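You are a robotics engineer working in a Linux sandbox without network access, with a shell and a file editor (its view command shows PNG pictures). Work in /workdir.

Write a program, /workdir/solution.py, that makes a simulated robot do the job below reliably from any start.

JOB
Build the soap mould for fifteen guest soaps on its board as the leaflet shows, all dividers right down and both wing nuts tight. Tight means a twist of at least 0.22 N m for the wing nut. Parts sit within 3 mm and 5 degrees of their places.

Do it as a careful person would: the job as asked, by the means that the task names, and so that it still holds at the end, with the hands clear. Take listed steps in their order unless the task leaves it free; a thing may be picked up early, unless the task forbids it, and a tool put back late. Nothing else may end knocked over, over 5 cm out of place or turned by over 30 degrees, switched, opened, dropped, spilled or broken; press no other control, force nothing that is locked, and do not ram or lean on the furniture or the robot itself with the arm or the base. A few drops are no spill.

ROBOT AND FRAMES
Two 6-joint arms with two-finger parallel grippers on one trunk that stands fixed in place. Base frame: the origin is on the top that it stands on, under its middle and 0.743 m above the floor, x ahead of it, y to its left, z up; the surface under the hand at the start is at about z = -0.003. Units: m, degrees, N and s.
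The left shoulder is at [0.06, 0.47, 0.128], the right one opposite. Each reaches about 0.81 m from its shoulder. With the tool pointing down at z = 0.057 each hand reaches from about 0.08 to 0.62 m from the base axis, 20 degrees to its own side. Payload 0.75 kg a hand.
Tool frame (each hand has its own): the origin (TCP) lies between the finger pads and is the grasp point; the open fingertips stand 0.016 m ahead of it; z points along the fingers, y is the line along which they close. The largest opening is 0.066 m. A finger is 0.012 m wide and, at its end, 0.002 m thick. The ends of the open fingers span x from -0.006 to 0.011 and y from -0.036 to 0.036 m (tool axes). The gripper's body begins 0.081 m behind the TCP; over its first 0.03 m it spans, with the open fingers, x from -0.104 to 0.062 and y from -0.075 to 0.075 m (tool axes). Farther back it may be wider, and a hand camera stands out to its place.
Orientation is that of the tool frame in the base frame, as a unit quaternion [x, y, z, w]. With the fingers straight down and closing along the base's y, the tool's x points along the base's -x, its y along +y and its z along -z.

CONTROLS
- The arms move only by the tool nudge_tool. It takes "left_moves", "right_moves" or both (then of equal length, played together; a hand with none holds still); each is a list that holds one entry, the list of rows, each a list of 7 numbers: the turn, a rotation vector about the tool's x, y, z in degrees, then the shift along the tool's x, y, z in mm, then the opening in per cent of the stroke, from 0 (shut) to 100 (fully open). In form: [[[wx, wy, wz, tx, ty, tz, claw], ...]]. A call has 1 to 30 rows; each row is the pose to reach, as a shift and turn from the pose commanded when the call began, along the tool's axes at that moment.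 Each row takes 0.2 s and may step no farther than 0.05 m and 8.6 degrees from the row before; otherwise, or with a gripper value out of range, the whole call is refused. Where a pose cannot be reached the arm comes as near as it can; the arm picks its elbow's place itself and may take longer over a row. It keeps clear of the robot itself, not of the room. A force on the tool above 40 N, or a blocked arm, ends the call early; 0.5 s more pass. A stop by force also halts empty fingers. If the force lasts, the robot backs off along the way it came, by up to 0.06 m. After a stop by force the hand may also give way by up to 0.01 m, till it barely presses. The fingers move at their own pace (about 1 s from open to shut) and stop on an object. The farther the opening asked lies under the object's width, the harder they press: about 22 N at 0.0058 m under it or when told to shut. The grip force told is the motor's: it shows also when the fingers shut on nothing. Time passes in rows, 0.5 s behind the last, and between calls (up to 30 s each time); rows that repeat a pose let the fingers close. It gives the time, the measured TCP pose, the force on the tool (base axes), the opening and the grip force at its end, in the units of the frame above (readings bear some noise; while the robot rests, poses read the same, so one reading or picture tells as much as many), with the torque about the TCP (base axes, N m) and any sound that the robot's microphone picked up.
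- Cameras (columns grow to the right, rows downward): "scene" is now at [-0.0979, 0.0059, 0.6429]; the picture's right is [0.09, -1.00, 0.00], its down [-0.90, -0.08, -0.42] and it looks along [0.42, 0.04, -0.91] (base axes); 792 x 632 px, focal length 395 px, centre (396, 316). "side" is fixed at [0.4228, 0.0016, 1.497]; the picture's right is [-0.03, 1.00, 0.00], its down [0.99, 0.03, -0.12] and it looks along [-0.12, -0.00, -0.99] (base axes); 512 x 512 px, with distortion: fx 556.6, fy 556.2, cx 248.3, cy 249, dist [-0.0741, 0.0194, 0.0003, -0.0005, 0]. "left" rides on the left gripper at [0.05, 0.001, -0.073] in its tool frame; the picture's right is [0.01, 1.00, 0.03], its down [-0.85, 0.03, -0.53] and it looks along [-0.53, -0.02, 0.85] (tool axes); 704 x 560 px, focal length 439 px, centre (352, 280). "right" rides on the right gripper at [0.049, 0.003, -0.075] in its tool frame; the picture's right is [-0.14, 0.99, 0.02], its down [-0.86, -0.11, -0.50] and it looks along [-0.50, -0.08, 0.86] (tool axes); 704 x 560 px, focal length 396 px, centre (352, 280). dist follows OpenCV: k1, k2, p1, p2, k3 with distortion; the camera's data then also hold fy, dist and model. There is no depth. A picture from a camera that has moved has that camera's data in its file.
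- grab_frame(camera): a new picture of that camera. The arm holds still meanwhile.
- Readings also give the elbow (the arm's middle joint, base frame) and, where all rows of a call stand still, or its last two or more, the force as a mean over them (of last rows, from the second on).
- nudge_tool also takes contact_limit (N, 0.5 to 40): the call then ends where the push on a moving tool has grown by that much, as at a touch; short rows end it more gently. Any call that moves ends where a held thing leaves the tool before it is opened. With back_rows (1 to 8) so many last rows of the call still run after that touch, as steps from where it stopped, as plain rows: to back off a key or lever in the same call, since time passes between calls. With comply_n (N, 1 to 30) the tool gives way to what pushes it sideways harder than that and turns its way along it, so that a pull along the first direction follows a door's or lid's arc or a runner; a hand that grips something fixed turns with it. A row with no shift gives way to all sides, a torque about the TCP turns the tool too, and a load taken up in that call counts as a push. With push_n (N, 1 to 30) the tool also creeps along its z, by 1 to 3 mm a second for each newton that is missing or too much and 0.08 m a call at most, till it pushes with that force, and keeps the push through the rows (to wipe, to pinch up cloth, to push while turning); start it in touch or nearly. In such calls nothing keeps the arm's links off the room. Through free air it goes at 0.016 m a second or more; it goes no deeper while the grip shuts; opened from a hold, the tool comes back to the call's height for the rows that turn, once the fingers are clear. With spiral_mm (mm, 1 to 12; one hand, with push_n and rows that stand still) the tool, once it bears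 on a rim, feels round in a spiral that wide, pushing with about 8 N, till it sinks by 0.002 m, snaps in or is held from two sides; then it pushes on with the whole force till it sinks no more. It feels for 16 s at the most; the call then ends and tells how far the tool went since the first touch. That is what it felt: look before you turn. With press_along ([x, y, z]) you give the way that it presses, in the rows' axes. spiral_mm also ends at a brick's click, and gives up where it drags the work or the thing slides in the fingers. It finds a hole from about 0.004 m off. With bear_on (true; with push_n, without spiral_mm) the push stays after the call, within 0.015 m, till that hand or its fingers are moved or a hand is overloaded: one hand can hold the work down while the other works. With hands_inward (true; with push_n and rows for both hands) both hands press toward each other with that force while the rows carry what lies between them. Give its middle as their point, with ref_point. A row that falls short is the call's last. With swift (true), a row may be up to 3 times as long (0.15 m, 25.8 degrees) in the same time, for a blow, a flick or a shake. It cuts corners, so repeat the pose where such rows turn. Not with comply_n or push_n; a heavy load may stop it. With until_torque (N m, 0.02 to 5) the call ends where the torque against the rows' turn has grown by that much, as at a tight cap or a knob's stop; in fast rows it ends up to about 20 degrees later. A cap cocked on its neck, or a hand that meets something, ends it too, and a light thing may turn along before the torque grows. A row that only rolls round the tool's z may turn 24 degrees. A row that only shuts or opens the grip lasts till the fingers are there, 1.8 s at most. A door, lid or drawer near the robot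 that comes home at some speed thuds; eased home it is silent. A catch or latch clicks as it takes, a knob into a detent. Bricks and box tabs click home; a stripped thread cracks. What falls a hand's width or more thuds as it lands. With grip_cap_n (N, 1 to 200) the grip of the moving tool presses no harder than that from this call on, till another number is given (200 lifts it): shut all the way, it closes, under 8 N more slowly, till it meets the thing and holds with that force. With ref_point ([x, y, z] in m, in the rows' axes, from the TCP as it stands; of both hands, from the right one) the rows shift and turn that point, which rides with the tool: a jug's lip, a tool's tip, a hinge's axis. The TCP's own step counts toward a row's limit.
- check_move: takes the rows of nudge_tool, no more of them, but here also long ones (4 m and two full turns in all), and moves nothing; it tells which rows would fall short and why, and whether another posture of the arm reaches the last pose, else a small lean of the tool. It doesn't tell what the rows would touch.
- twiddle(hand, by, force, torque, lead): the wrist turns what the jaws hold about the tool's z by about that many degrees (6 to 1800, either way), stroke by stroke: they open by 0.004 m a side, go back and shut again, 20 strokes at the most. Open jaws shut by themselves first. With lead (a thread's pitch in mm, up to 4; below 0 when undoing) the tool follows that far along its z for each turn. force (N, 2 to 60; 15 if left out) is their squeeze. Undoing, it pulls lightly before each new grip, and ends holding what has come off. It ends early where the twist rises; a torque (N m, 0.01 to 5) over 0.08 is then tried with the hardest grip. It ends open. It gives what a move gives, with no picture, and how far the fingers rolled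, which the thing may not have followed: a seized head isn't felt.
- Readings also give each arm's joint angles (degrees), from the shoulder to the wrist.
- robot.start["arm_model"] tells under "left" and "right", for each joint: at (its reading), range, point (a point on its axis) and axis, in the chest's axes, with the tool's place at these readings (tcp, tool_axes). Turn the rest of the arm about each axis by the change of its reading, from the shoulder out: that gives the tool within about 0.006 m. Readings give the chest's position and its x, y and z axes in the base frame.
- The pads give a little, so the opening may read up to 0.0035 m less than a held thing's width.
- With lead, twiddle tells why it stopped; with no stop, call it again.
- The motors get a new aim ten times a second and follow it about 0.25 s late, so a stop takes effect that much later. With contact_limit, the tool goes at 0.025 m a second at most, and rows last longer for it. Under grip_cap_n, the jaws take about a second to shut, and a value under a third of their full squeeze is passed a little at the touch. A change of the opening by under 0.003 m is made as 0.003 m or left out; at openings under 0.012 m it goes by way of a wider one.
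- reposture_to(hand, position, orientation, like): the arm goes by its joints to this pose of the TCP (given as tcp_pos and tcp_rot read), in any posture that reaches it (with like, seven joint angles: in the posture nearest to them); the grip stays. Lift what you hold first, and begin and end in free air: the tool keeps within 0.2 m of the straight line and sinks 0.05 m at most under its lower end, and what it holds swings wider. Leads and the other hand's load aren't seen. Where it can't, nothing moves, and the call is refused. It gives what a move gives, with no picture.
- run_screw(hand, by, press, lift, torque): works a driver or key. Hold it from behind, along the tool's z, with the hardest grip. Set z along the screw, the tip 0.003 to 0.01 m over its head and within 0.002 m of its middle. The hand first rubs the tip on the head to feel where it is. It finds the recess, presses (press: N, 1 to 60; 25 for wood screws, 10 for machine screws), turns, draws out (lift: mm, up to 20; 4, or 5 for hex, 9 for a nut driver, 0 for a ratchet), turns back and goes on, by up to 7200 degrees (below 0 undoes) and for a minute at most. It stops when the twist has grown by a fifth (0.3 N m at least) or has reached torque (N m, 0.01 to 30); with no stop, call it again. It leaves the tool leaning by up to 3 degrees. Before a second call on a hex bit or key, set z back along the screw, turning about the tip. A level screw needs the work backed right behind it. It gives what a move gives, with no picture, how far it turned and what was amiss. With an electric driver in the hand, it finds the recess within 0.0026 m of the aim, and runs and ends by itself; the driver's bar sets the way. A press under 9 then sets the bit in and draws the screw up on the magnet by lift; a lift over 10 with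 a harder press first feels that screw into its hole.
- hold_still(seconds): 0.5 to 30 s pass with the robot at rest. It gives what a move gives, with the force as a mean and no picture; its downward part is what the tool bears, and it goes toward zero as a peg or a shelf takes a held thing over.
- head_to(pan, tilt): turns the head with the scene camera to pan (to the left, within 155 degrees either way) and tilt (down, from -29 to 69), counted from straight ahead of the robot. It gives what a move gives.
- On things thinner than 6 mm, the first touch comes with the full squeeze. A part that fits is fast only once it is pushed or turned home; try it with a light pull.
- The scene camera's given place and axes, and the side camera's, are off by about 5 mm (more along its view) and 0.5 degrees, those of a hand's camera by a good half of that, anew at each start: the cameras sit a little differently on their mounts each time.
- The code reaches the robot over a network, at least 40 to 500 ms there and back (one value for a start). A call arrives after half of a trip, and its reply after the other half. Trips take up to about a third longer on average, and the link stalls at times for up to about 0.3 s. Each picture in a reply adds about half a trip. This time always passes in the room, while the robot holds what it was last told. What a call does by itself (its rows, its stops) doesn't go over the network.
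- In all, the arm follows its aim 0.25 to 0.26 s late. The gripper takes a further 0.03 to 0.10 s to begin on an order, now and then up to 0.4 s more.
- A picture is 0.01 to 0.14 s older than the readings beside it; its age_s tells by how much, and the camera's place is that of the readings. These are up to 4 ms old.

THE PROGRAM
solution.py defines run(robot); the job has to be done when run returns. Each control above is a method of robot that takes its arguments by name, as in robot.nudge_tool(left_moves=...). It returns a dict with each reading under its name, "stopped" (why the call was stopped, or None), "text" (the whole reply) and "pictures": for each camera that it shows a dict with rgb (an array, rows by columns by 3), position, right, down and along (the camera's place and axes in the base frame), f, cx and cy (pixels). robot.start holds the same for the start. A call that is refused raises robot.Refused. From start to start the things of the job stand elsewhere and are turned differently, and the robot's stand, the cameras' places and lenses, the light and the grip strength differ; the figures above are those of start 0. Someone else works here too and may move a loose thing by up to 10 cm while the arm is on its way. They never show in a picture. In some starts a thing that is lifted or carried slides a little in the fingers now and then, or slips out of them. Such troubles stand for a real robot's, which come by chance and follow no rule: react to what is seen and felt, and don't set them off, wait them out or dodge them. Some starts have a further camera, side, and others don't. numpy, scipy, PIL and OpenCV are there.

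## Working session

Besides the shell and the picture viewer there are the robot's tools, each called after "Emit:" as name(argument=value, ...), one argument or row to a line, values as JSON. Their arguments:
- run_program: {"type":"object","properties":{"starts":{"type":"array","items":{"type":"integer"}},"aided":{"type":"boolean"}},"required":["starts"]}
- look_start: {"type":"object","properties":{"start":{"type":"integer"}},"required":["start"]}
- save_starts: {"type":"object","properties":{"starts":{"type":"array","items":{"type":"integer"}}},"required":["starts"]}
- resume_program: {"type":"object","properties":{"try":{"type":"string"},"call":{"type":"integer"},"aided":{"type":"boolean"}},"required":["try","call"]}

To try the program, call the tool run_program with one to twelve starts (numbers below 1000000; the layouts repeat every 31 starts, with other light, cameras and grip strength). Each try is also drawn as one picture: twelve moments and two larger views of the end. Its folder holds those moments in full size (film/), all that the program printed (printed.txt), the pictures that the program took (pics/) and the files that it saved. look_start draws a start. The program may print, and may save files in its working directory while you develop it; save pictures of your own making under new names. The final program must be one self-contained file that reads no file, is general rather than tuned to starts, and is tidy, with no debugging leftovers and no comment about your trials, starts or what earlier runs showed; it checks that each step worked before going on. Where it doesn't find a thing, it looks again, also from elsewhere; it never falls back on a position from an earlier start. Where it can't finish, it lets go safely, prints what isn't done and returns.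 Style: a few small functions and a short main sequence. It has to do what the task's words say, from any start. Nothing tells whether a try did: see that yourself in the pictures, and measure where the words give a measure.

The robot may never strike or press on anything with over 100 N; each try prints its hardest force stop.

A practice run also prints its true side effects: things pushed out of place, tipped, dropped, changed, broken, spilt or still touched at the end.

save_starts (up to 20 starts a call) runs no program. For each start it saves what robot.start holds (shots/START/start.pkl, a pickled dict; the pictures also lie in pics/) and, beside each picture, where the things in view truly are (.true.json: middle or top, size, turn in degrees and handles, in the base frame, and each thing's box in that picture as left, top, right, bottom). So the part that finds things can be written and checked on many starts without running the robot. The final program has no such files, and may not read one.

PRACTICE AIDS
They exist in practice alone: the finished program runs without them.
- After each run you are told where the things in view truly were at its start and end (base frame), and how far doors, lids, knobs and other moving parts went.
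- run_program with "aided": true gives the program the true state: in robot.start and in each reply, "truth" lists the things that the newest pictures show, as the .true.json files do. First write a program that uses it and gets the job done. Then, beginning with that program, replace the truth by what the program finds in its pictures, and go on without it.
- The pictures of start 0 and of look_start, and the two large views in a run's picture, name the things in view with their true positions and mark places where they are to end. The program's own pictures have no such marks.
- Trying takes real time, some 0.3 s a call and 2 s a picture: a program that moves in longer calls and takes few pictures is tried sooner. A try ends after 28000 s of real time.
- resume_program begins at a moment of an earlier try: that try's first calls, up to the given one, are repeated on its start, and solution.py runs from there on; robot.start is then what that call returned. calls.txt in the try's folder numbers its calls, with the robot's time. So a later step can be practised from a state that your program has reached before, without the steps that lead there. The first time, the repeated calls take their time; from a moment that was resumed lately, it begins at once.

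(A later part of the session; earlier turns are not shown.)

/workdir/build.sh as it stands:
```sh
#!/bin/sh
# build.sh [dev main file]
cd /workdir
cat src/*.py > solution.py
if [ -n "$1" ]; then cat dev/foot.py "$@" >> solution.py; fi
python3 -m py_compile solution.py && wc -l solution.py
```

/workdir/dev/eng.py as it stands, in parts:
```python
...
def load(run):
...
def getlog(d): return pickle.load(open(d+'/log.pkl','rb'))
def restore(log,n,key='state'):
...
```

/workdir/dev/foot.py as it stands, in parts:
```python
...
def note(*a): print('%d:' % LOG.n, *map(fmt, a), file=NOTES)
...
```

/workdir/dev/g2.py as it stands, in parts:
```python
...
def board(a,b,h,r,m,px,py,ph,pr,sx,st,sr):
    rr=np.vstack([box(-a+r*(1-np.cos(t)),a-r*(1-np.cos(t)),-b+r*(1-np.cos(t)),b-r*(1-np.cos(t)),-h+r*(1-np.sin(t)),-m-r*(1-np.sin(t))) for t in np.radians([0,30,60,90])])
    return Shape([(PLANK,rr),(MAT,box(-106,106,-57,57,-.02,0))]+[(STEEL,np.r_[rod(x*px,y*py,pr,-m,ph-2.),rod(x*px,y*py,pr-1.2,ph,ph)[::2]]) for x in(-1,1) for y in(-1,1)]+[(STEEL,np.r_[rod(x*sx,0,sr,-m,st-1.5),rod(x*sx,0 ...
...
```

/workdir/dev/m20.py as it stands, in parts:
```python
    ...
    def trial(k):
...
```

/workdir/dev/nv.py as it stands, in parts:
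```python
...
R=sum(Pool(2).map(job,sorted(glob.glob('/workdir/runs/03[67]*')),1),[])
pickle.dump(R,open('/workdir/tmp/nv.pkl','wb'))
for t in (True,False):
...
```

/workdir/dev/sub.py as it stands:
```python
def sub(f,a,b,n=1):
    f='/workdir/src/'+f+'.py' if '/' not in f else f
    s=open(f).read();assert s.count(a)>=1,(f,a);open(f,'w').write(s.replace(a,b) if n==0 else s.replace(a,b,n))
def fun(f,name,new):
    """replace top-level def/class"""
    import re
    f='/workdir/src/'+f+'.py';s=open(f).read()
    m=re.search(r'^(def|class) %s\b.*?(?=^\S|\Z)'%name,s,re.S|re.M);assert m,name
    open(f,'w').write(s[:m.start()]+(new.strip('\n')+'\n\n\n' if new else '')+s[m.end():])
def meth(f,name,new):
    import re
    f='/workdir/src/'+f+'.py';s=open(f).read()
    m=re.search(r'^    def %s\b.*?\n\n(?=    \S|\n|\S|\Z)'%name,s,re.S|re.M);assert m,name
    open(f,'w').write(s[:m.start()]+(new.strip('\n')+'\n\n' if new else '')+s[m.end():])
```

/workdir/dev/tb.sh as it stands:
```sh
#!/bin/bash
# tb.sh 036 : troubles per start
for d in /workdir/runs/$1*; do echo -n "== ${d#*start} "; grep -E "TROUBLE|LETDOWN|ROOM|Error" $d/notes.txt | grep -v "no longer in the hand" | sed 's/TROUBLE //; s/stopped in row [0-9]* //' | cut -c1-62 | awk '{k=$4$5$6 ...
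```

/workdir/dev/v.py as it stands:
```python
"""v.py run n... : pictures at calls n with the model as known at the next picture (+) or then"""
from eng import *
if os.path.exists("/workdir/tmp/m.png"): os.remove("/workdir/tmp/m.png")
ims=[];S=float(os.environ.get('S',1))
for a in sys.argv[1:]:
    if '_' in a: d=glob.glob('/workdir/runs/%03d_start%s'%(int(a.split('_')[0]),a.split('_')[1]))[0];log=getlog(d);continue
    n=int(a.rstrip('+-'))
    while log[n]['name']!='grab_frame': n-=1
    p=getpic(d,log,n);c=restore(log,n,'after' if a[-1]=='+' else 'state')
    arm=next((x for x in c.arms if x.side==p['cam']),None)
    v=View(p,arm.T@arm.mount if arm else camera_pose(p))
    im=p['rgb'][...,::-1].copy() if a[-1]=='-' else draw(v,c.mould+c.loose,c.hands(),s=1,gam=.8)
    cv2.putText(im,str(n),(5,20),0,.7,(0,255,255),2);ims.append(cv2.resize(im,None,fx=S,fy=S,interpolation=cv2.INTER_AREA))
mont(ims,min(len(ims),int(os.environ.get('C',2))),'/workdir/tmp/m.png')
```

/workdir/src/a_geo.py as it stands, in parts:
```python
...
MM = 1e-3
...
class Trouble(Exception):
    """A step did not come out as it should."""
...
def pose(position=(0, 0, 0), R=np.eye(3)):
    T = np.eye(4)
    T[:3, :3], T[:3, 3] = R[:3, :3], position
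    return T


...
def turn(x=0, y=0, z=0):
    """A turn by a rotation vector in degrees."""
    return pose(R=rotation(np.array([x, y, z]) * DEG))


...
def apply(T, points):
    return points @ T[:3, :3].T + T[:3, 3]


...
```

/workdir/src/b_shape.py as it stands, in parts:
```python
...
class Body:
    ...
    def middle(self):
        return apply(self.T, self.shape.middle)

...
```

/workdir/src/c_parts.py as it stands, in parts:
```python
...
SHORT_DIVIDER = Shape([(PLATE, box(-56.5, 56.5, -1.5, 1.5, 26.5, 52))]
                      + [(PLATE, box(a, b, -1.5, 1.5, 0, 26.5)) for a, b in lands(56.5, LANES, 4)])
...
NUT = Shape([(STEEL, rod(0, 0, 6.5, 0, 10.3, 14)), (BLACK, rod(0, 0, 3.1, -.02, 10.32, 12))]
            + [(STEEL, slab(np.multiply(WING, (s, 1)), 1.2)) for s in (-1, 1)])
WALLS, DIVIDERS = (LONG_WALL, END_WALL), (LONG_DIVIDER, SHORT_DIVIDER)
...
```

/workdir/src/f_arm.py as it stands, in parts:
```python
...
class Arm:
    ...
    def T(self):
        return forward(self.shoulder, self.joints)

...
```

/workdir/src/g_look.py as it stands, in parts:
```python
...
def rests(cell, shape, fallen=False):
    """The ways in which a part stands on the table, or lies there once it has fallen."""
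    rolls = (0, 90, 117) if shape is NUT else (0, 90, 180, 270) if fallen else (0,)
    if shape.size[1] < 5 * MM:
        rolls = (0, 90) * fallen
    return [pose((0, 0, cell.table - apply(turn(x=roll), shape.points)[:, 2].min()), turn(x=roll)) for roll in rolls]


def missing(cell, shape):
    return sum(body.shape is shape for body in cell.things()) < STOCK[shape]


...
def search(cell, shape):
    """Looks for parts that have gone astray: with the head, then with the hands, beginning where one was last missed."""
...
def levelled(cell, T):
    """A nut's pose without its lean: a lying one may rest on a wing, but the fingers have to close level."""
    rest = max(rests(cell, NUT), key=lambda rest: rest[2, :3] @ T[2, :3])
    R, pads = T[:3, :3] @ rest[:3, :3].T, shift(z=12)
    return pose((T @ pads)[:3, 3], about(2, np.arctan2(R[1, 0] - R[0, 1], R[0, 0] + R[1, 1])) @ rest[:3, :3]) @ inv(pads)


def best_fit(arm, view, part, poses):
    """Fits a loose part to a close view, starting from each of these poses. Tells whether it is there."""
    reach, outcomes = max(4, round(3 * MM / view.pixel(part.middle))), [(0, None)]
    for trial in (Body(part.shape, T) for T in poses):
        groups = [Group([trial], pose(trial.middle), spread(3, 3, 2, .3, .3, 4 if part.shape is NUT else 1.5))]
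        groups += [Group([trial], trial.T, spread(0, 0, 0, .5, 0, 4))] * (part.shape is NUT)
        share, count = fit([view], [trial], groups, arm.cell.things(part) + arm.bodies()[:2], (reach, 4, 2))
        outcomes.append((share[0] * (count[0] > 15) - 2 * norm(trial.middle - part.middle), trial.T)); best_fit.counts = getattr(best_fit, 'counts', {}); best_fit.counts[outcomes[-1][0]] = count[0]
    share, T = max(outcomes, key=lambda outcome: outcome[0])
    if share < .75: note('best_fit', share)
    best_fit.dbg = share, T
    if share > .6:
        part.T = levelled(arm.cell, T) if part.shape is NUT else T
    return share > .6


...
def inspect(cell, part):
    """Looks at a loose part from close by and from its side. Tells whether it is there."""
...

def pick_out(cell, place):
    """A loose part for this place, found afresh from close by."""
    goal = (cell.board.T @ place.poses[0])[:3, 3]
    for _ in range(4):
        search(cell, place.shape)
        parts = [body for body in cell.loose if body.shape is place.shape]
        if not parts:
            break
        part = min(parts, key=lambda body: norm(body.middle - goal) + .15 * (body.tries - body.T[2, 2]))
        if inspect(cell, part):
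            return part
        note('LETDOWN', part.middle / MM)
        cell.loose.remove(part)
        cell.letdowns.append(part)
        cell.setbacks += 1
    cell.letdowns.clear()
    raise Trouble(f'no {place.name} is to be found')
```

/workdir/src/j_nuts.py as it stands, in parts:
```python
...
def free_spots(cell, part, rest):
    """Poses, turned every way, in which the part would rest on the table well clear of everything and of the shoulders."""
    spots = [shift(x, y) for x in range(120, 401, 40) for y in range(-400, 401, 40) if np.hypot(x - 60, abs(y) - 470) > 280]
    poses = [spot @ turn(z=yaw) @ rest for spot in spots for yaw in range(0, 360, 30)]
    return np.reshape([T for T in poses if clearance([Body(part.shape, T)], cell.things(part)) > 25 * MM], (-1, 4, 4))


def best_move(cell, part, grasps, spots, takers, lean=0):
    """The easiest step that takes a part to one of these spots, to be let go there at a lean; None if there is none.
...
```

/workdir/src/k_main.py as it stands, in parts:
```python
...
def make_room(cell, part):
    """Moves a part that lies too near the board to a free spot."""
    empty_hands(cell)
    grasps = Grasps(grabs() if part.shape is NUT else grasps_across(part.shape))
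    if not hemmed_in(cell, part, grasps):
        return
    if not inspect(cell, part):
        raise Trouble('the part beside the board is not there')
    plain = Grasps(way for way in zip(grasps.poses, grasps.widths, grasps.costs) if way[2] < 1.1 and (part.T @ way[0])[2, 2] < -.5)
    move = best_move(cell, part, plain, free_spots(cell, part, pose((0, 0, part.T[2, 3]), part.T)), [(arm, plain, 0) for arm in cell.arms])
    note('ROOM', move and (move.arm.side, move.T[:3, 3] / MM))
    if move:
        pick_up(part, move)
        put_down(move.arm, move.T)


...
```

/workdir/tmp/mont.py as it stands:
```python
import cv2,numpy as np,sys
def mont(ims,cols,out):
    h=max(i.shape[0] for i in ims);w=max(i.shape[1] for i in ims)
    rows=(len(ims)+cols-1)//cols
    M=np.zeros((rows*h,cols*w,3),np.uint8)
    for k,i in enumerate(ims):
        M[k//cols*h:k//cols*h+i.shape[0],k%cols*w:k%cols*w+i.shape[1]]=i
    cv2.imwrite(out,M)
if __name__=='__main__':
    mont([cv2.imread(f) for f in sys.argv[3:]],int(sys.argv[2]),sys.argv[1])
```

```bash
cat /tmp/bash_jobs.1000/f6916923ab44/stdout; tail -3 /tmp/bash_jobs.1000/f6916923ab44/stderr; cd /workdir/dev; cat > sl.py <<'E'
from eng import *
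for d in sorted(glob.glob('/workdir/runs/'+sys.argv[1]+'*')):
    try: log=getlog(d)
    except: continue
    for n,e in enumerate(log):
        s=e['r'].get('stopped') or ''
        if 'left the tool' in s and e['name']=='nudge_tool':
            side='left' if 'left hand' in s else 'right'
            k=next(k for k in range(n,0,-1) if log[k]['r'].get(side+'_grip_force',9)<2) if 1 else 0
            k=next(j for j in range(k+1,n+1) if 'clock' in log[j]['r'])
            print(d[-11:],n,side,'open %.0f'%(log[k]['r'][side+'_opening']/MM),'dt %.0f'%(e['r']['clock']-log[k]['r']['clock']),(np.array(e['r'][side+'_tcp_pos'])/MM).round(),((np.array(e['r'][side+'_tcp_pos'])-log[k]['r'][side+'_tcp_pos'])/MM).round())
E
python3 sl.py "0[1-3]"
```

```text
True 211
[[  0.64   0.68   0.72   0.81   0.89   0.95   0.99   1.  ]
 [ 15.    57.61  75.88 100.12 165.56 188.   195.   199.  ]
 [  0.     0.     0.     0.     0.     0.12   1.19   4.59]]
False 15
[[  0.62   0.62   0.62   0.69   0.72   0.75   0.82   0.84]
 [ 18.    18.22  18.56  22.    35.    57.9  100.62 111.4 ]
 [  0.     0.     0.     0.     0.     8.17  21.46  31.37]]
[('036_start39', 865, np.float64(0.99), 53, 0), ('036_start39', 873, np.float64(0.93), 21, 5), ('036_start39', 878, np.float64(0.97), 15, 0), ('036_start39', 883, np.float64(0.99), 61, 2), ('036_start39', 888, np.float64(1.0), 41, 0), ('036_start50', 737, np.float64(0.9), 149, 3), ('037_start39', 2360, np.float64(0.64), 188, 0), ('037_start45', 1819, np.float64(0.99), 57, 0), ('037_start48', 2596, np.float64(0.95), 83, 2), ('037_start51', 2166, np.float64(0.67), 192, 4), ('037_start54', 2291, np.float64(0.67), 195, 0), ('037_start54', 2308, np.float64(0.8), 185, 3), ('037_start55', 2004, np.float64(0.68), 194, 0), ('037_start55', 2222, np.float64(0.65), 195, 0)]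 520
real	10m51.854s
user	20m44.488s
sys	0m37.516s
/015_start9 65 left open 17 dt 2 [438. 110.  87.] [-1. -1. 59.]
/019_start0 800 left open 34 dt 2 [270. 251.  47.] [ 0. -0. 27.]
020_start18 173 left open 32 dt 1 [345. 284.  15.] [-1. -1.  2.]
020_start23 118 left open 32 dt 2 [221. 184.   9.] [ 0. -2. -1.]
/020_start7 42 left open 35 dt 3 [291. 391.  50.] [-0.  2. 40.]
/026_start0 899 right open 33 dt 1 [ 287. -131.   94.] [ 1. -0.  0.]
030_start32 111 left open 17 dt 3 [292. 324.  94.] [-1. -1. 63.]
030_start32 1391 left open 34 dt 3 [377. 415.  76.] [ 1.  0. 63.]
030_start32 1412 left open 34 dt 2 [333. 393.  62.] [-2.  0. 52.]
030_start32 1448 left open 33 dt 2 [330. 380.  28.] [-1.  1. 14.]
030_start33 107 left open 17 dt 3 [441. 379.  96.] [ 0.  1. 65.]
030_start35 950 left open 33 dt 15 [106.  74.  63.] [-123. -145.   52.]
030_start35 992 left open 33 dt 2 [232. 172.  32.] [ 1. -0. 24.]
030_start35 1015 left open 33 dt 1 [153. 159.  25.] [-1. -2. 14.]
030_start37 1145 left open 34 dt 3 [338. 370.  80.] [-0.  0. 67.]
030_start37 1161 left open 34 dt 2 [344. 390.  42.] [-0. -0. 29.]
033_start32 106 left open 0 dt 0 [105. 167.  12.] [0. 0. 0.]
033_start34 92 left open 34 dt 2 [ 96. 163.  42.] [-1. -1. 28.]
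033_start34 107 left open 33 dt 2 [ 99. 170.  32.] [-1.  1. 18.]
033_start34 177 left open 33 dt 2 [103. 167.  29.] [-1.  0. 14.]
033_start34 220 left open 33 dt 2 [103. 164.  32.] [-1.  0. 18.]
033_start34 236 left open 34 dt 2 [115. 161.  41.] [-1.  1. 27.]
033_start35 182 left open 33 dt 2 [187. 188.  19.] [-1. -0.  4.]
033_start35 259 left open 33 dt 2 [180. 188.  29.] [-1. -1. 18.]
033_start35 317 left open 33 dt 1 [233. 210.  19.] [1. 0. 9.]
033_start35 334 left open 33 dt 2 [216. 205.  34.] [-2.  1. 27.]
033_start35 369 left open 33 dt 2 [353. 305.  35.] [-1.  1. 19.]
033_start37 89 left open 0 dt 0 [417. 417.  16.] [0. 0. 0.]
033_start37 176 left open 34 dt 2 [262. 243.  36.] [ 0. -0. 26.]
036_start39 832 left open 34 dt 21 [358. 349. 250.] [222. 243. 244.]
036_start42 682 left open 34 dt 3 [293. 400.  71.] [ 2.  2. 65.]
037_start45 1845 left open 33 dt 6 [274. 267.  50.] [-21.  19.  40.]
037_start54 277 left open 18 dt 3 [374. 225. 102.] [-1. -2. 68.]
```

```bash
cd /workdir/dev && python3 - <<'E'
from sub import *
import pickle
print([(r[0][-2:],r[1],round(float(r[3]),2),round(r[4])) for r in pickle.load(open('/workdir/tmp/nv.pkl','rb')) if not r[2] and r[4]>40])
sub('g_look',"""        outcomes.append((share[0] * (count[0] > 15) - 2 * norm(trial.middle - part.middle), trial.T)); best_fit.counts = getattr(best_fit, 'counts', {}); best_fit.counts[outcomes[-1][0]] = count[0]
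""","""        sliver = (part.shape is NUT) * max(0, 60 - count[0]) / 150  # a nut that is mostly hidden fits to anything
        outcomes.append((share[0] * (count[0] > 15) - sliver - 2 * norm(trial.middle - part.middle), trial.T))
""")
fun('g_look','pick_out','''
def right_way_up(cell, part):
    """A fallen wall looks the same upside down, but it has toppled about its length from where it was lost."""
    lost = [body for body in cell.letdowns if body.shape is part.shape and body.tries]
    if part.shape in WALLS and lost and part.T[2, 2] < .5 and part.T[:3, 0] @ lost[-1].T[:3, 0] < 0:
        part.T = part.T @ pose(2 * part.shape.middle) @ turn(y=180)
    return part


def pick_out(cell, place):
    """A loose part for this place, found afresh from close by."""
    goal = (cell.board.T @ place.poses[0])[:3, 3]
    for _ in range(4):
        search(cell, place.shape)
        parts = [body for body in cell.loose if body.shape is place.shape]
        if not parts:
            break
        part = min(parts, key=lambda body: norm(body.middle - goal) + .15 * (body.tries - body.T[2, 2]))
        if not (part.shape is NUT and part.tries > 2) and inspect(cell, part):
            return right_way_up(cell, part)
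        note('LETDOWN', part.middle / MM)
        cell.loose.remove(part)
        cell.letdowns.append(part)
        cell.setbacks += 1
    cell.letdowns.clear()
    raise Trouble(f'no {place.name} is to be found')
''')
sub('k_main',"""    move = best_move(cell, part, plain, free_spots(cell, part, pose((0, 0, part.T[2, 3]), part.T)), [(arm, plain, 0) for arm in cell.arms])
""","""    move = best_move(cell, part, plain, free_spots(cell, part, rest_of(cell, part.shape, part.T)), [(arm, plain, 0) for arm in cell.arms])
""")
sub('g_look',"def missing(",'''def rest_of(cell, shape, T):
    return max(rests(cell, shape), key=lambda rest: rest[2, :3] @ T[2, :3])


def missing(''')
sub('g_look',"rest = max(rests(cell, NUT), key=lambda rest: rest[2, :3] @ T[2, :3])","rest = rest_of(cell, NUT, T)")
E
cd .. && ./build.sh dev/m0.py
```

```text
[('54', 3017, 0.82, 71), ('54', 3076, 0.71, 96), ('54', 3088, 0.62, 42), ('54', 4582, 0.68, 111), ('54', 4612, 0.7, 94), ('54', 4730, 0.72, 44)]
1765 solution.py
```

Emit:
run_program(
  starts=[74,77,78,54,56,57,59,60,61],
  aided=true,
)

```text
start 74: the program ran to its end; ended at 4414 s after 2062 calls; force stops 0; side effects: none; picture: runs/038_start74/film.png
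truly, at the start (base frame, m): long wall middle [0.304, 0.228, 0.014], turned 12.0 degrees; end wall middle [0.418, 0.086, 0.014], turned 97.0 degrees; long wall middle [0.325, 0.297, 0.014], turned 7.0 degrees; end wall middle [0.482, -0.096, 0.014], turned 71.0 degrees; long divider middle [0.384, -0.204, 0.022], turned 8.0 degrees; long divider middle [0.389, -0.24, 0.022], turned 8.0 degrees; short divider middle [0.394, -0.275, 0.022], turned 8.0 degrees; short divider middle [0.399, -0.311, 0.022], turned 8.0 degrees; short divider middle [0.405, -0.346, 0.022], turned 8.0 degrees; short divider middle [0.41, -0.382, 0.022], turned 8.0 degrees; clamp bar middle [0.303, 0.354, 0.002], turned -85.0 degrees; clamp bar middle [0.322, 0.472, 0.002], turned 61.0 degrees; wing nut middle [0.059, 0.241, -0.002], turned -13.0 degrees; wing nut middle [0.069, 0.338, -0.002], turned 102.0 degrees; leaflet middle [0.684, -0.012, 0.124], turned -81.0 degrees
truly, at the end (base frame, m): long wall middle [0.392, 0.024, 0.03], turned -82.0 degrees; end wall middle [0.31, 0.126, 0.03], turned 8.0 degrees; long wall middle [0.261, 0.005, 0.03], turned 98.0 degrees; end wall middle [0.343, -0.096, 0.03], turned -172.0 degrees; long divider middle [0.346, 0.018, 0.034], turned 98.0 degrees; long divider middle [0.307, 0.013, 0.034], turned -82.0 degrees; short divider middle [0.318, 0.079, 0.034], turned 9.0 degrees; short divider middle [0.324, 0.037, 0.034], turned 8.0 degrees; short divider middle [0.33, -0.006, 0.034], turned -172.0 degrees; short divider middle [0.336, -0.049, 0.034], turned 8.0 degrees; clamp bar middle [0.344, -0.111, 0.054], turned -81.0 degrees; clamp bar middle [0.308, 0.141, 0.054], turned -81.0 degrees; wing nut middle [0.314, 0.105, 0.014], turned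 24.0 degrees; wing nut middle [0.345, -0.111, 0.075], turned 152.0 degrees
Given up: no wing nut is to be found.
Not done: wing nut

start 77: the program ran to its end; ended at 2809 s after 1593 calls; force stops 0; side effects: none; picture: runs/038_start77/film.png
truly, at the start (base frame, m): long wall middle [0.366, 0.243, 0.022], turned -19.0 degrees; end wall middle [0.267, 0.405, 0.022], turned 45.0 degrees; long wall middle [0.183, 0.414, 0.022], turned -90.0 degrees; end wall middle [0.44, -0.088, 0.022], turned 53.0 degrees; long divider middle [0.336, -0.172, 0.03], turned -3.0 degrees; long divider middle [0.334, -0.208, 0.03], turned -3.0 degrees; short divider middle [0.332, -0.244, 0.03], turned -3.0 degrees; short divider middle [0.317, -0.279, 0.03], turned -4.0 degrees; short divider middle [0.327, -0.316, 0.03], turned -3.0 degrees; short divider middle [0.325, -0.352, 0.03], turned -3.0 degrees; clamp bar middle [0.453, 0.38, 0.01], turned 65.0 degrees; clamp bar middle [0.506, 0.52, 0.01], turned 82.0 degrees; wing nut middle [0.326, 0.398, 0.007], turned 129.0 degrees; wing nut middle [0.249, 0.528, 0.007], turned -177.0 degrees; cornflower jar middle [0.599, -0.382, 0.056], turned -106.0 degrees; soap flake jar middle [0.682, -0.5, 0.056], turned -146.0 degrees
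truly, at the end (base frame, m): long wall middle [0.39, 0.051, 0.038], turned -93.0 degrees; end wall middle [0.33, 0.167, 0.038], turned -3.0 degrees; long wall middle [0.258, 0.058, 0.038], turned 87.0 degrees; end wall middle [0.317, -0.057, 0.038], turned 177.0 degrees; long divider middle [0.343, 0.054, 0.042], turned -93.0 degrees; long divider middle [0.304, 0.056, 0.042], turned -93.0 degrees; short divider middle [0.327, 0.119, 0.042], turned -4.0 degrees; short divider middle [0.325, 0.076, 0.042], turned 176.0 degrees; short divider middle [0.322, 0.033, 0.042], turned -4.0 degrees; short divider middle [0.32, -0.01, 0.042], turned 176.0 degrees; clamp bar middle [0.316, -0.073, 0.062], turned 87.0 degrees; clamp bar middle [0.332, 0.181, 0.062], turned -94.0 degrees; wing nut middle [0.317, -0.073, 0.083], turned 140.0 degrees; wing nut middle [0.331, 0.181, 0.083], turned 144.0 degrees; cornflower jar middle [0.599, -0.382, 0.056], turned -106.0 degrees
The mould is built and both wing nuts are tight.

start 78: the program ran to its end; ended at 2683 s after 1823 calls; force stops 0; side effects: none; picture: runs/038_start78/film.png
truly, at the start (base frame, m): long wall middle [0.206, 0.14, 0.015], turned -150.0 degrees; end wall middle [0.138, -0.055, 0.015], turned 74.0 degrees; long wall middle [0.297, 0.27, 0.015], turned 26.0 degrees; end wall middle [0.391, -0.011, 0.015], turned 97.0 degrees; long divider middle [0.339, -0.261, 0.023], turned 13.0 degrees; long divider middle [0.347, -0.296, 0.023], turned 13.0 degrees; short divider middle [0.355, -0.331, 0.023], turned 13.0 degrees; short divider middle [0.363, -0.367, 0.023], turned 13.0 degrees; short divider middle [0.37, -0.402, 0.023], turned 13.0 degrees; short divider middle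 [0.378, -0.437, 0.023], turned 13.0 degrees; clamp bar middle [0.284, 0.337, 0.003], turned -74.0 degrees; clamp bar middle [0.07, 0.351, 0.003], turned -88.0 degrees; wing nut middle [0.076, 0.219, 0.0], turned 60.0 degrees; wing nut middle [0.222, 0.496, 0.0], turned -28.0 degrees; leaflet middle [0.605, 0.009, 0.126], turned -77.0 degrees
truly, at the end (base frame, m): long wall middle [0.33, -0.033, 0.031], turned -77.0 degrees; end wall middle [0.242, 0.063, 0.031], turned 12.0 degrees; long wall middle [0.201, -0.061, 0.031], turned 102.0 degrees; end wall middle [0.29, -0.156, 0.031], turned -168.0 degrees; long divider middle [0.285, -0.042, 0.035], turned 103.0 degrees; long divider middle [0.247, -0.051, 0.035], turned -77.0 degrees; short divider middle [0.252, 0.016, 0.035], turned 13.0 degrees; short divider middle [0.261, -0.026, 0.035], turned 13.0 degrees; short divider middle [0.271, -0.068, 0.035], turned -168.0 degrees; short divider middle [0.28, -0.11, 0.035], turned 12.0 degrees; clamp bar middle [0.293, -0.172, 0.055], turned -77.0 degrees; clamp bar middle [0.237, 0.077, 0.055], turned -77.0 degrees; wing nut middle [0.293, -0.171, 0.076], turned 151.0 degrees; wing nut middle [0.238, 0.077, 0.076], turned -23.0 degrees
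The mould is built and both wing nuts are tight.

start 54: the program ran to its end; ended at 3265 s after 1774 calls; force stops 0; side effects: none; picture: runs/038_start54/film.png
truly, at the start (base frame, m): long wall middle [0.392, 0.146, 0.015], turned -17.0 degrees; end wall middle [0.123, 0.079, 0.015], turned -90.0 degrees; long wall middle [0.373, 0.227, 0.015], turned -6.0 degrees; end wall middle [0.441, -0.214, 0.015], turned -76.0 degrees; long divider middle [0.275, -0.283, 0.022], turned -8.0 degrees; long divider middle [0.276, -0.318, 0.022], turned -8.0 degrees; short divider middle [0.265, -0.354, 0.022], turned -8.0 degrees; short divider middle [0.259, -0.39, 0.022], turned -8.0 degrees; short divider middle [0.254, -0.425, 0.022], turned -8.0 degrees; short divider middle [0.249, -0.461, 0.022], turned -8.0 degrees; clamp bar middle [0.482, 0.353, 0.003], turned 178.0 degrees; clamp bar middle [0.113, 0.328, 0.003], turned -82.0 degrees; wing nut middle [0.222, 0.171, -0.001], turned -129.0 degrees; wing nut middle [0.283, 0.337, -0.001], turned 115.0 degrees; leaflet middle [0.626, -0.1, 0.125], turned -96.0 degrees
truly, at the end (base frame, m): long wall middle [0.349, -0.066, 0.031], turned -98.0 degrees; end wall middle [0.299, 0.054, 0.031], turned -8.0 degrees; long wall middle [0.217, -0.047, 0.031], turned 82.0 degrees; end wall middle [0.266, -0.168, 0.031], turned 172.0 degrees; long divider middle [0.302, -0.059, 0.034], turned -98.0 degrees; long divider middle [0.264, -0.053, 0.034], turned 82.0 degrees; short divider middle [0.292, 0.007, 0.034], turned -9.0 degrees; short divider middle [0.286, -0.035, 0.034], turned -9.0 degrees; short divider middle [0.28, -0.078, 0.034], turned 171.0 degrees; short divider middle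 [0.273, -0.12, 0.034], turned -9.0 degrees; clamp bar middle [0.264, -0.182, 0.055], turned -99.0 degrees; clamp bar middle [0.301, 0.069, 0.055], turned 81.0 degrees; wing nut middle [0.265, -0.182, 0.075], turned -46.0 degrees; wing nut middle [0.302, 0.069, 0.075], turned 134.0 degrees; cornflower jar middle [0.545, -0.552, 0.049], turned -135.0 degrees; soap flake jar middle [0.589, -0.647, 0.049], turned -92.0 degrees
The mould is built and both wing nuts are tight.

start 56: the program ran to its end; ended at 3117 s after 1488 calls; force stops 0; side effects: none; picture: runs/038_start56/film.png
truly, at the start (base frame, m): long wall middle [0.382, 0.203, 0.022], turned -1.0 degrees; end wall middle [0.5, 0.102, 0.022], turned 82.0 degrees; long wall middle [0.361, 0.252, 0.022], turned -4.0 degrees; end wall middle [0.446, -0.17, 0.022], turned -60.0 degrees; long divider middle [0.313, -0.238, 0.03], turned -2.0 degrees; long divider middle [0.312, -0.274, 0.03], turned -2.0 degrees; short divider middle [0.311, -0.31, 0.03], turned -2.0 degrees; short divider middle [0.31, -0.346, 0.03], turned -2.0 degrees; short divider middle [0.309, -0.382, 0.03], turned -2.0 degrees; short divider middle [0.308, -0.418, 0.03], turned -2.0 degrees; clamp bar middle [0.376, 0.307, 0.01], turned -104.0 degrees; clamp bar middle [0.346, 0.435, 0.01], turned 97.0 degrees; wing nut middle [0.235, 0.335, 0.006], turned -75.0 degrees; wing nut middle [0.441, 0.354, 0.006], turned 22.0 degrees; leaflet middle [0.627, -0.139, 0.132], turned -90.0 degrees
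truly, at the end (base frame, m): long wall middle [0.36, -0.014, 0.038], turned -92.0 degrees; end wall middle [0.297, 0.1, 0.038], turned -1.0 degrees; long wall middle [0.228, -0.011, 0.038], turned 89.0 degrees; end wall middle [0.291, -0.124, 0.038], turned 179.0 degrees; long divider middle [0.313, -0.012, 0.042], turned -92.0 degrees; long divider middle [0.275, -0.011, 0.042], turned -92.0 degrees; short divider middle [0.296, 0.053, 0.042], turned -2.0 degrees; short divider middle [0.295, 0.01, 0.042], turned -2.0 degrees; short divider middle [0.293, -0.033, 0.042], turned -2.0 degrees; short divider middle [0.292, -0.076, 0.042], turned -2.0 degrees; clamp bar middle [0.291, -0.139, 0.062], turned -93.0 degrees; clamp bar middle [0.297, 0.114, 0.062], turned -92.0 degrees; wing nut middle [0.29, -0.14, 0.083], turned 117.0 degrees; wing nut middle [0.297, 0.114, 0.083], turned 125.0 degrees; cornflower jar middle [0.634, -0.413, 0.056], turned -47.0 degrees
The mould is built and both wing nuts are tight.

start 57: the program ran to its end; ended at 3023 s after 1556 calls; force stops 0; side effects: none; picture: runs/038_start57/film.png
truly, at the start (base frame, m): long wall middle [0.455, 0.316, 0.021], turned -10.0 degrees; end wall middle [0.518, 0.129, 0.021], turned -152.0 degrees; long wall middle [0.413, 0.388, 0.021], turned -4.0 degrees; end wall middle [0.465, -0.187, 0.021], turned 92.0 degrees; long divider middle [0.323, -0.12, 0.028], turned -8.0 degrees; long divider middle [0.331, -0.157, 0.028], turned -8.0 degrees; short divider middle [0.325, -0.193, 0.028], turned -8.0 degrees; short divider middle [0.32, -0.228, 0.028], turned -8.0 degrees; short divider middle [0.315, -0.264, 0.028], turned -8.0 degrees; short divider middle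 [0.31, -0.3, 0.028], turned -8.0 degrees; clamp bar middle [0.475, 0.481, 0.009], turned 74.0 degrees; clamp bar middle [0.489, 0.586, 0.009], turned -93.0 degrees; wing nut middle [0.224, 0.383, 0.005], turned -115.0 degrees; wing nut middle [0.257, 0.559, 0.005], turned 150.0 degrees; leaflet middle [0.674, 0.056, 0.131], turned -98.0 degrees
truly, at the end (base frame, m): long wall middle [0.409, 0.095, 0.037], turned -98.0 degrees; end wall middle [0.361, 0.215, 0.037], turned -8.0 degrees; long wall middle [0.278, 0.114, 0.037], turned 82.0 degrees; end wall middle [0.328, -0.006, 0.037], turned 172.0 degrees; long divider middle [0.364, 0.102, 0.04], turned -98.0 degrees; long divider middle [0.325, 0.107, 0.041], turned -98.0 degrees; short divider middle [0.354, 0.168, 0.04], turned 172.0 degrees; short divider middle [0.347, 0.126, 0.04], turned -8.0 degrees; short divider middle [0.341, 0.083, 0.04], turned -8.0 degrees; short divider middle [0.335, 0.04, 0.041], turned -7.0 degrees; clamp bar middle [0.326, -0.022, 0.06], turned -98.0 degrees; clamp bar middle [0.362, 0.23, 0.06], turned 82.0 degrees; wing nut middle [0.325, -0.021, 0.081], turned 133.0 degrees; wing nut middle [0.362, 0.23, 0.081], turned -57.0 degrees; soap flake jar middle [0.646, -0.472, 0.055], turned -139.0 degrees
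The mould is built and both wing nuts are tight.

start 59: the program ran to its end; ended at 2338 s after 1670 calls; force stops 0; side effects: none; picture: runs/038_start59/film.png
truly, at the start (base frame, m): long wall middle [0.27, 0.135, 0.02], turned -4.0 degrees; end wall middle [0.439, 0.008, 0.02], turned 5.0 degrees; long wall middle [0.298, 0.19, 0.02], turned 2.0 degrees; end wall middle [0.423, -0.37, 0.02], turned -116.0 degrees; long divider middle [0.28, -0.334, 0.027], turned -3.0 degrees; long divider middle [0.278, -0.37, 0.027], turned -3.0 degrees; short divider middle [0.27, -0.406, 0.027], turned -3.0 degrees; short divider middle [0.293, -0.442, 0.027], turned -3.0 degrees; short divider middle [0.272, -0.478, 0.027], turned -3.0 degrees; short divider middle [0.27, -0.514, 0.027], turned -3.0 degrees; clamp bar middle [0.022, 0.325, 0.008], turned 64.0 degrees; clamp bar middle [0.361, 0.356, 0.008], turned -162.0 degrees; wing nut middle [0.275, 0.283, 0.007], turned -96.0 degrees; wing nut middle [0.196, 0.283, 0.004], turned 154.0 degrees; cornflower jar middle [0.624, -0.486, 0.054], turned -107.0 degrees; soap flake jar middle [0.61, -0.669, 0.054], turned -155.0 degrees
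truly, at the end (base frame, m): long wall middle [0.333, -0.111, 0.036], turned -93.0 degrees; end wall middle [0.273, 0.004, 0.036], turned -3.0 degrees; long wall middle [0.201, -0.104, 0.036], turned 87.0 degrees; end wall middle [0.261, -0.22, 0.036], turned 177.0 degrees; long divider middle [0.286, -0.108, 0.039], turned -93.0 degrees; long divider middle [0.248, -0.106, 0.039], turned 87.0 degrees; short divider middle [0.27, -0.043, 0.039], turned -3.0 degrees; short divider middle [0.268, -0.086, 0.039], turned -3.0 degrees; short divider middle [0.266, -0.129, 0.039], turned -3.0 degrees; short divider middle [0.264, -0.171, 0.039], turned 177.0 degrees; clamp bar middle [0.274, 0.019, 0.06], turned -92.0 degrees; clamp bar middle [0.26, -0.235, 0.06], turned 86.0 degrees; wing nut middle [0.26, -0.235, 0.08], turned -47.0 degrees; wing nut middle [0.274, 0.019, 0.08], turned 145.0 degrees; cornflower jar middle [0.624, -0.486, 0.054], turned -107.0 degrees
The mould is built and both wing nuts are tight.

start 60: the program ran to its end; ended at 3045 s after 1479 calls; force stops 2, the hardest at 40 N; side effects: none; picture: runs/038_start60/film.png
truly, at the start (base frame, m): long wall middle [0.351, 0.224, 0.022], turned -6.0 degrees; end wall middle [0.442, 0.018, 0.022], turned 66.0 degrees; long wall middle [0.375, 0.263, 0.022], turned -7.0 degrees; end wall middle [0.379, -0.171, 0.022], turned 177.0 degrees; long divider middle [0.297, -0.221, 0.029], turned -8.0 degrees; long divider middle [0.293, -0.257, 0.029], turned -8.0 degrees; short divider middle [0.288, -0.292, 0.029], turned -8.0 degrees; short divider middle [0.283, -0.328, 0.029], turned -8.0 degrees; short divider middle [0.278, -0.364, 0.029], turned -8.0 degrees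; short divider middle [0.273, -0.399, 0.029], turned -8.0 degrees; clamp bar middle [0.492, 0.298, 0.01], turned -98.0 degrees; clamp bar middle [0.4, 0.523, 0.01], turned -151.0 degrees; wing nut middle [0.31, 0.362, 0.006], turned -25.0 degrees; wing nut middle [0.184, 0.351, 0.006], turned -149.0 degrees; leaflet middle [0.64, -0.025, 0.132], turned -101.0 degrees; cornflower jar middle [0.553, -0.485, 0.056], turned -106.0 degrees
truly, at the end (base frame, m): long wall middle [0.369, -0.004, 0.038], turned -98.0 degrees; end wall middle [0.345, 0.295, 0.005], turned -27.0 degrees; long wall middle [0.238, 0.014, 0.038], turned 82.0 degrees; end wall middle [0.288, -0.106, 0.038], turned 172.0 degrees; long divider middle [0.184, -0.117, 0.023], turned -90.0 degrees; long divider middle [0.303, 0.02, 0.019], turned 97.0 degrees; short divider middle [0.158, -0.056, 0.037], turned -171.0 degrees; short divider middle [0.153, -0.074, 0.051], turned 15.0 degrees; short divider middle [0.316, 0.095, 0.017], turned 172.0 degrees; short divider middle [0.303, -0.001, 0.021], turned 173.0 degrees; clamp bar middle [0.496, 0.3, 0.01], turned -101.0 degrees; clamp bar middle [0.4, 0.523, 0.01], turned -151.0 degrees; wing nut middle [0.31, 0.362, 0.006], turned -25.0 degrees; wing nut middle [0.184, 0.351, 0.006], turned -149.0 degrees; cornflower jar middle [0.553, -0.485, 0.056], turned -106.0 degrees; soap flake jar middle [0.614, -0.572, 0.056], turned -91.0 degrees
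Given up: no short divider is to be found.
Not done: short divider, short divider, short divider, clamp bar, clamp bar, wing nut, wing nut

start 61: the program ran to its end; ended at 2956 s after 1935 calls; force stops 0; side effects: none; picture: runs/038_start61/film.png
truly, at the start (base frame, m): long wall middle [0.332, 0.226, 0.017], turned -7.0 degrees; end wall middle [0.408, 0.078, 0.017], turned 124.0 degrees; long wall middle [0.335, 0.275, 0.017], turned -10.0 degrees; end wall middle [0.359, -0.142, 0.017], turned 74.0 degrees; long divider middle [0.263, -0.237, 0.024], turned -7.0 degrees; long divider middle [0.259, -0.273, 0.024], turned -7.0 degrees; short divider middle [0.255, -0.308, 0.024], turned -7.0 degrees; short divider middle [0.251, -0.344, 0.024], turned -7.0 degrees; short divider middle [0.247, -0.38, 0.024], turned -7.0 degrees; short divider middle [0.242, -0.416, 0.024], turned -7.0 degrees; clamp bar middle [0.302, 0.177, 0.005], turned 81.0 degrees; clamp bar middle [0.349, 0.395, 0.005], turned -78.0 degrees; wing nut middle [0.138, 0.307, 0.001], turned 152.0 degrees; wing nut middle [0.379, 0.322, 0.001], turned -7.0 degrees; leaflet middle [0.56, -0.156, 0.127], turned -106.0 degrees; cornflower jar middle [0.515, -0.485, 0.051], turned -135.0 degrees
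truly, at the end (base frame, m): long wall middle [0.33, -0.018, 0.033], turned -97.0 degrees; end wall middle [0.277, 0.102, 0.033], turned -7.0 degrees; long wall middle [0.198, -0.003, 0.033], turned 83.0 degrees; end wall middle [0.252, -0.122, 0.033], turned 174.0 degrees; long divider middle [0.284, -0.012, 0.036], turned 84.0 degrees; long divider middle [0.245, -0.007, 0.036], turned -96.0 degrees; short divider middle [0.272, 0.055, 0.036], turned 173.0 degrees; short divider middle [0.267, 0.012, 0.036], turned 173.0 degrees; short divider middle [0.262, -0.031, 0.036], turned 173.0 degrees; short divider middle [0.257, -0.073, 0.036], turned 174.0 degrees; clamp bar middle [0.25, -0.137, 0.056], turned -96.0 degrees; clamp bar middle [0.279, 0.116, 0.056], turned 84.0 degrees; wing nut middle [0.249, -0.137, 0.077], turned -48.0 degrees; wing nut middle [0.279, 0.116, 0.077], turned 134.0 degrees; cornflower jar middle [0.515, -0.485, 0.051], turned -135.0 degrees; soap flake jar middle [0.587, -0.59, 0.051], turned -122.0 degrees
The mould is built and both wing nuts are tight.
```

```bash
cd /workdir; dev/tb.sh 038 | cut -c1-420; sed -n '13,50p' runs/038_start60/notes.txt | cut -c1-210
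```

```text
== 54 1133: fetch 1 the part is no longer where it was;1189: LETDOWN [111.8 330.0 -4.8];1548: fetch 1 (left hand): the held thing left the tool; the c;
== 56 967: fetch 1 the part is no longer where it was;1250: LETDOWN [435.5 364.3 -5.3];
== 57 421: insert 1 the part has not stayed down in its place;
== 59 
== 60 113: fetch 1 (left hand): the held thing left the tool; the co;498: insert 1 the part has not stayed down in its place;819: insert 1 the short divider does not go in;822: insert 2 a pose was out of reach;836: insert 3 the part is not seen in the fingers;844: fetch 5 (left hand): the force on the tool passed its lim;858: LETDOWN [117.9 -9.8 59.5];864: LETDOWN [712.4 215.5 26.4];870: LETDOWN [712.4 215.6 26.4];12
== 61 1286: fetch 1 the part is no longer where it was;1291: LETDOWN [119.7 80.7 9.8];1718: fetch 1 the part is no longer where it was;
== 74 59: ROOM [left [160.0 80.0 1.3]];896: fetch 1 the part is no longer where it was;1365: LETDOWN [54.6 238.5 7.5];1457: insert 1 a pose was out of reach;1468: LETDOWN [303.3 142.1 83.1];1486: LETDOWN [406.9 48.2 11.3];1501: LETDOWN [280.2 164.5 11.9];1538: LETDOWN [44.6 29.8 11.7];1538: fetch 2 no wing nut is to be found;1555: fetch 3 no hand can get at the wing nut;1558: LETDOWN [411.2 .44 12.6];1581: fetch 4 no
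== 77 1089: fetch 1 the part is no longer where it was;1094: LETDOWN [195.5 39.2 13.7];
== 78 1594: LETDOWN [320.1 349.6 -2.6];
245: PLAN end wall [[right .02 15]] 
287: LEFT 28/-1 16/2 5/2 -0/11 .97 [-.86 -.51]
288: DONE end wall
292: PLAN long divider [[right .00 15]] 
345: LEFT no 33/7 26/11 15/6 4/9 0/14 .91 [-.41 -.02]
346: DONE long divider
350: PLAN long divider [[right .00 0]] 
399: LEFT no 29/2 23/8 14/6 3/9 0/17 .91 [-.17 -.04]
400: DONE long divider
414: PLAN short divider [[right -.04 45] [left -.01 15]] 
498: LEFT 37/9 30/8 25/17 25/26[-.63 1.6] 25/16[-.48 2.0] 25/16[-.39 2.1] 25/19[-.57 2.8] 25/15[-.66 2.6] 25/24[-.42 2.4] .69 [26.9 27.4]
498: TROUBLE insert 1 the part has not stayed down in its place
501: TROUBLE insert 2 the part is no longer in the hand
502: TROUBLE insert 3 the part is no longer in the hand
502: TROUBLE fetch 1 the part is no longer in the hand
505: PLAN short divider [[left .00 0]] 
542: LEFT 25/17[.47 -2.9] 25/14[.60 -2.4] 25/28[.73 -2.6] 25/19[.50 -2.8] 25/19[.45 -2.9] 25/15[.51 -2.7] .94 [24.6 25.3]
542: TROUBLE insert 1 the part has not stayed down in its place
545: TROUBLE insert 2 the part is no longer in the hand
546: TROUBLE insert 3 the part is no longer in the hand
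546: TROUBLE fetch 2 the part is no longer in the hand
549: PLAN short divider [[left .00 0]] 
589: LEFT 25/19[.61 -2.6] 25/19[.71 -2.1] 25/18[.78 -2.1] 25/11[.73 -2.1] 25/19[.79 -2.4] 24/19[.68 -2.0] .95 [25.2 25.2]
589: TROUBLE insert 1 the part has not stayed down in its place
592: TROUBLE insert 2 the part is no longer in the hand
593: TROUBLE insert 3 the part is no longer in the hand
593: TROUBLE fetch 3 the part is no longer in the hand
640: PLAN short divider [[right .04 45] [left .01 15]] 
656: regrip [.93 1.0] [5.0 -.06 9.5 .03 -13.2 -.03]
669: regrip [.14 .63 .32] [10.7 -.42 -2.3 -.39 -5.6 -.17]
697: STOPPED stopped in row 4 (left hand): the force on the tool passed its limit at 40 N (the readings are from after the stop); the commanded pose is now the measured one
774: regrip [.63 .77] [-10.9 -.20 13.9 .42 -5.3 -.63]
801: regrip [.53 .48 .30] [.10 -.30 -.49 .09 .19 .12]
819: TROUBLE insert 1 the short divider does not go in
822: TROUBLE insert 2 a pose was out of reach
832: regrip [.28 .65] [2.0 .46 -15.1 -.58 6.5 .94]
836: regrip [.44 .20 .18] [-.52 1.6 .51 -.07 -.40 -1.0]
836: TROUBLE insert 3 the part is not seen in the fingers
```

```bash
cd /workdir/dev; python3 - <<'E'
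from eng import *
d='/workdir/runs/038_start60';log=getlog(d)
c=restore(log,400);B=c.board.T
for n in range(400,600):
    e=log[n]
    if e['name']=='grab_frame' and (n<500 and 'right' in e['r']['pictures'] or n in(400,542,589)):
        t=[t for t in e['r']['truth'] if t['name']=='short divider' and t['centre'][1]>-.1]
        L=[t for t in e['r']['truth'] if t['name']=='long divider']
        c=restore(log,n,'after');m=[b for b in c.loose if b.shape is SHORT_DIVIDER and b.middle[1]>-.1]
        if t and L and n>455: print(n,(apply(inv(B),np.array(t[0]['centre']))/MM).round(1),round(t[0]['yaw'],1),'model',(apply(inv(B),m[0].middle)/MM).round(1),'L',*[(apply(inv(B),np.array(x['centre']))/MM).round(1) for x in L])
E
S=.7 C=2 python3 v.py 38_60 498- 504- 542- 541-
```

```text
456 [60.8 -7.5 81.8] 173.0 model [64.8 -0.4 84.7] L [ -3.3 -26.3  22.8] [-3.4 12.1 22.8]
461 [60.8 -7.5 70.8] 173.0 model [64.4  0.  73.5] L [ -3.3 -26.3  22.8] [-3.4 12.1 22.8]
464 [58.8 -7.8 60.8] 172.0 model [63.1 -0.3 63.4] L [ -3.1 -27.2  22.8] [-3.4 12.1 22.8]
467 [59.8 -7.6 52.8] 172.0 model [63.8 -0.4 55.8] L [ -3.1 -27.2  22.8] [-3.4 12.1 22.8]
470 [59.8 -7.6 47.8] 172.0 model [63.4 -0.2 50.9] L [ -3.1 -27.2  22.8] [-3.4 12.1 22.8]
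473 [58.8 -7.8 47.8] 173.0 model [63.  -0.3 50.8] L [ -3.1 -27.2  22.8] [-4.4 11.9 22.8]
477 [58.8 -7.8 47.8] 172.0 model [62.9 -0.2 50.8] L [ -4.2 -26.4  22.8] [-4.4 11.9 22.8]
481 [57.8 -7.9 47.8] 172.0 model [62.8 -0.2 50.8] L [ -4.1 -27.4  22.8] [-4.4 11.9 22.8]
485 [57.8 -7.9 47.8] 172.0 model [62.3 -0.3 50.8] L [ -4.2 -26.4  22.8] [-4.4 11.9 22.8]
489 [57.8 -7.9 47.8] 172.0 model [62.1 -0.4 50.9] L [ -3.3 -26.3  22.8] [-4.4 11.9 22.8]
492 [57.8 -7.9 47.8] 172.0 model [62.3 -0.3 50.9] L [ -4.2 -26.4  22.8] [-4.4 11.9 22.8]
498 [58.7 -6.8 48.8] 173.0 model [62.8  0.3 53.2] L [ -3.3 -26.3  22.8] [-3.4 12.1 22.8]
542 [57.7 -6.9 47.8] 172.0 model [62.3  0.1 51. ] L [ -3.3 -26.3  22.8] [-4.5 12.9 22.8]
589 [58.7 -6.8 47.8] 172.0 model [62.8 -0.3 51.2] L [ -2.3 -26.1  22.8] [-3.5 13.1 22.8]
```

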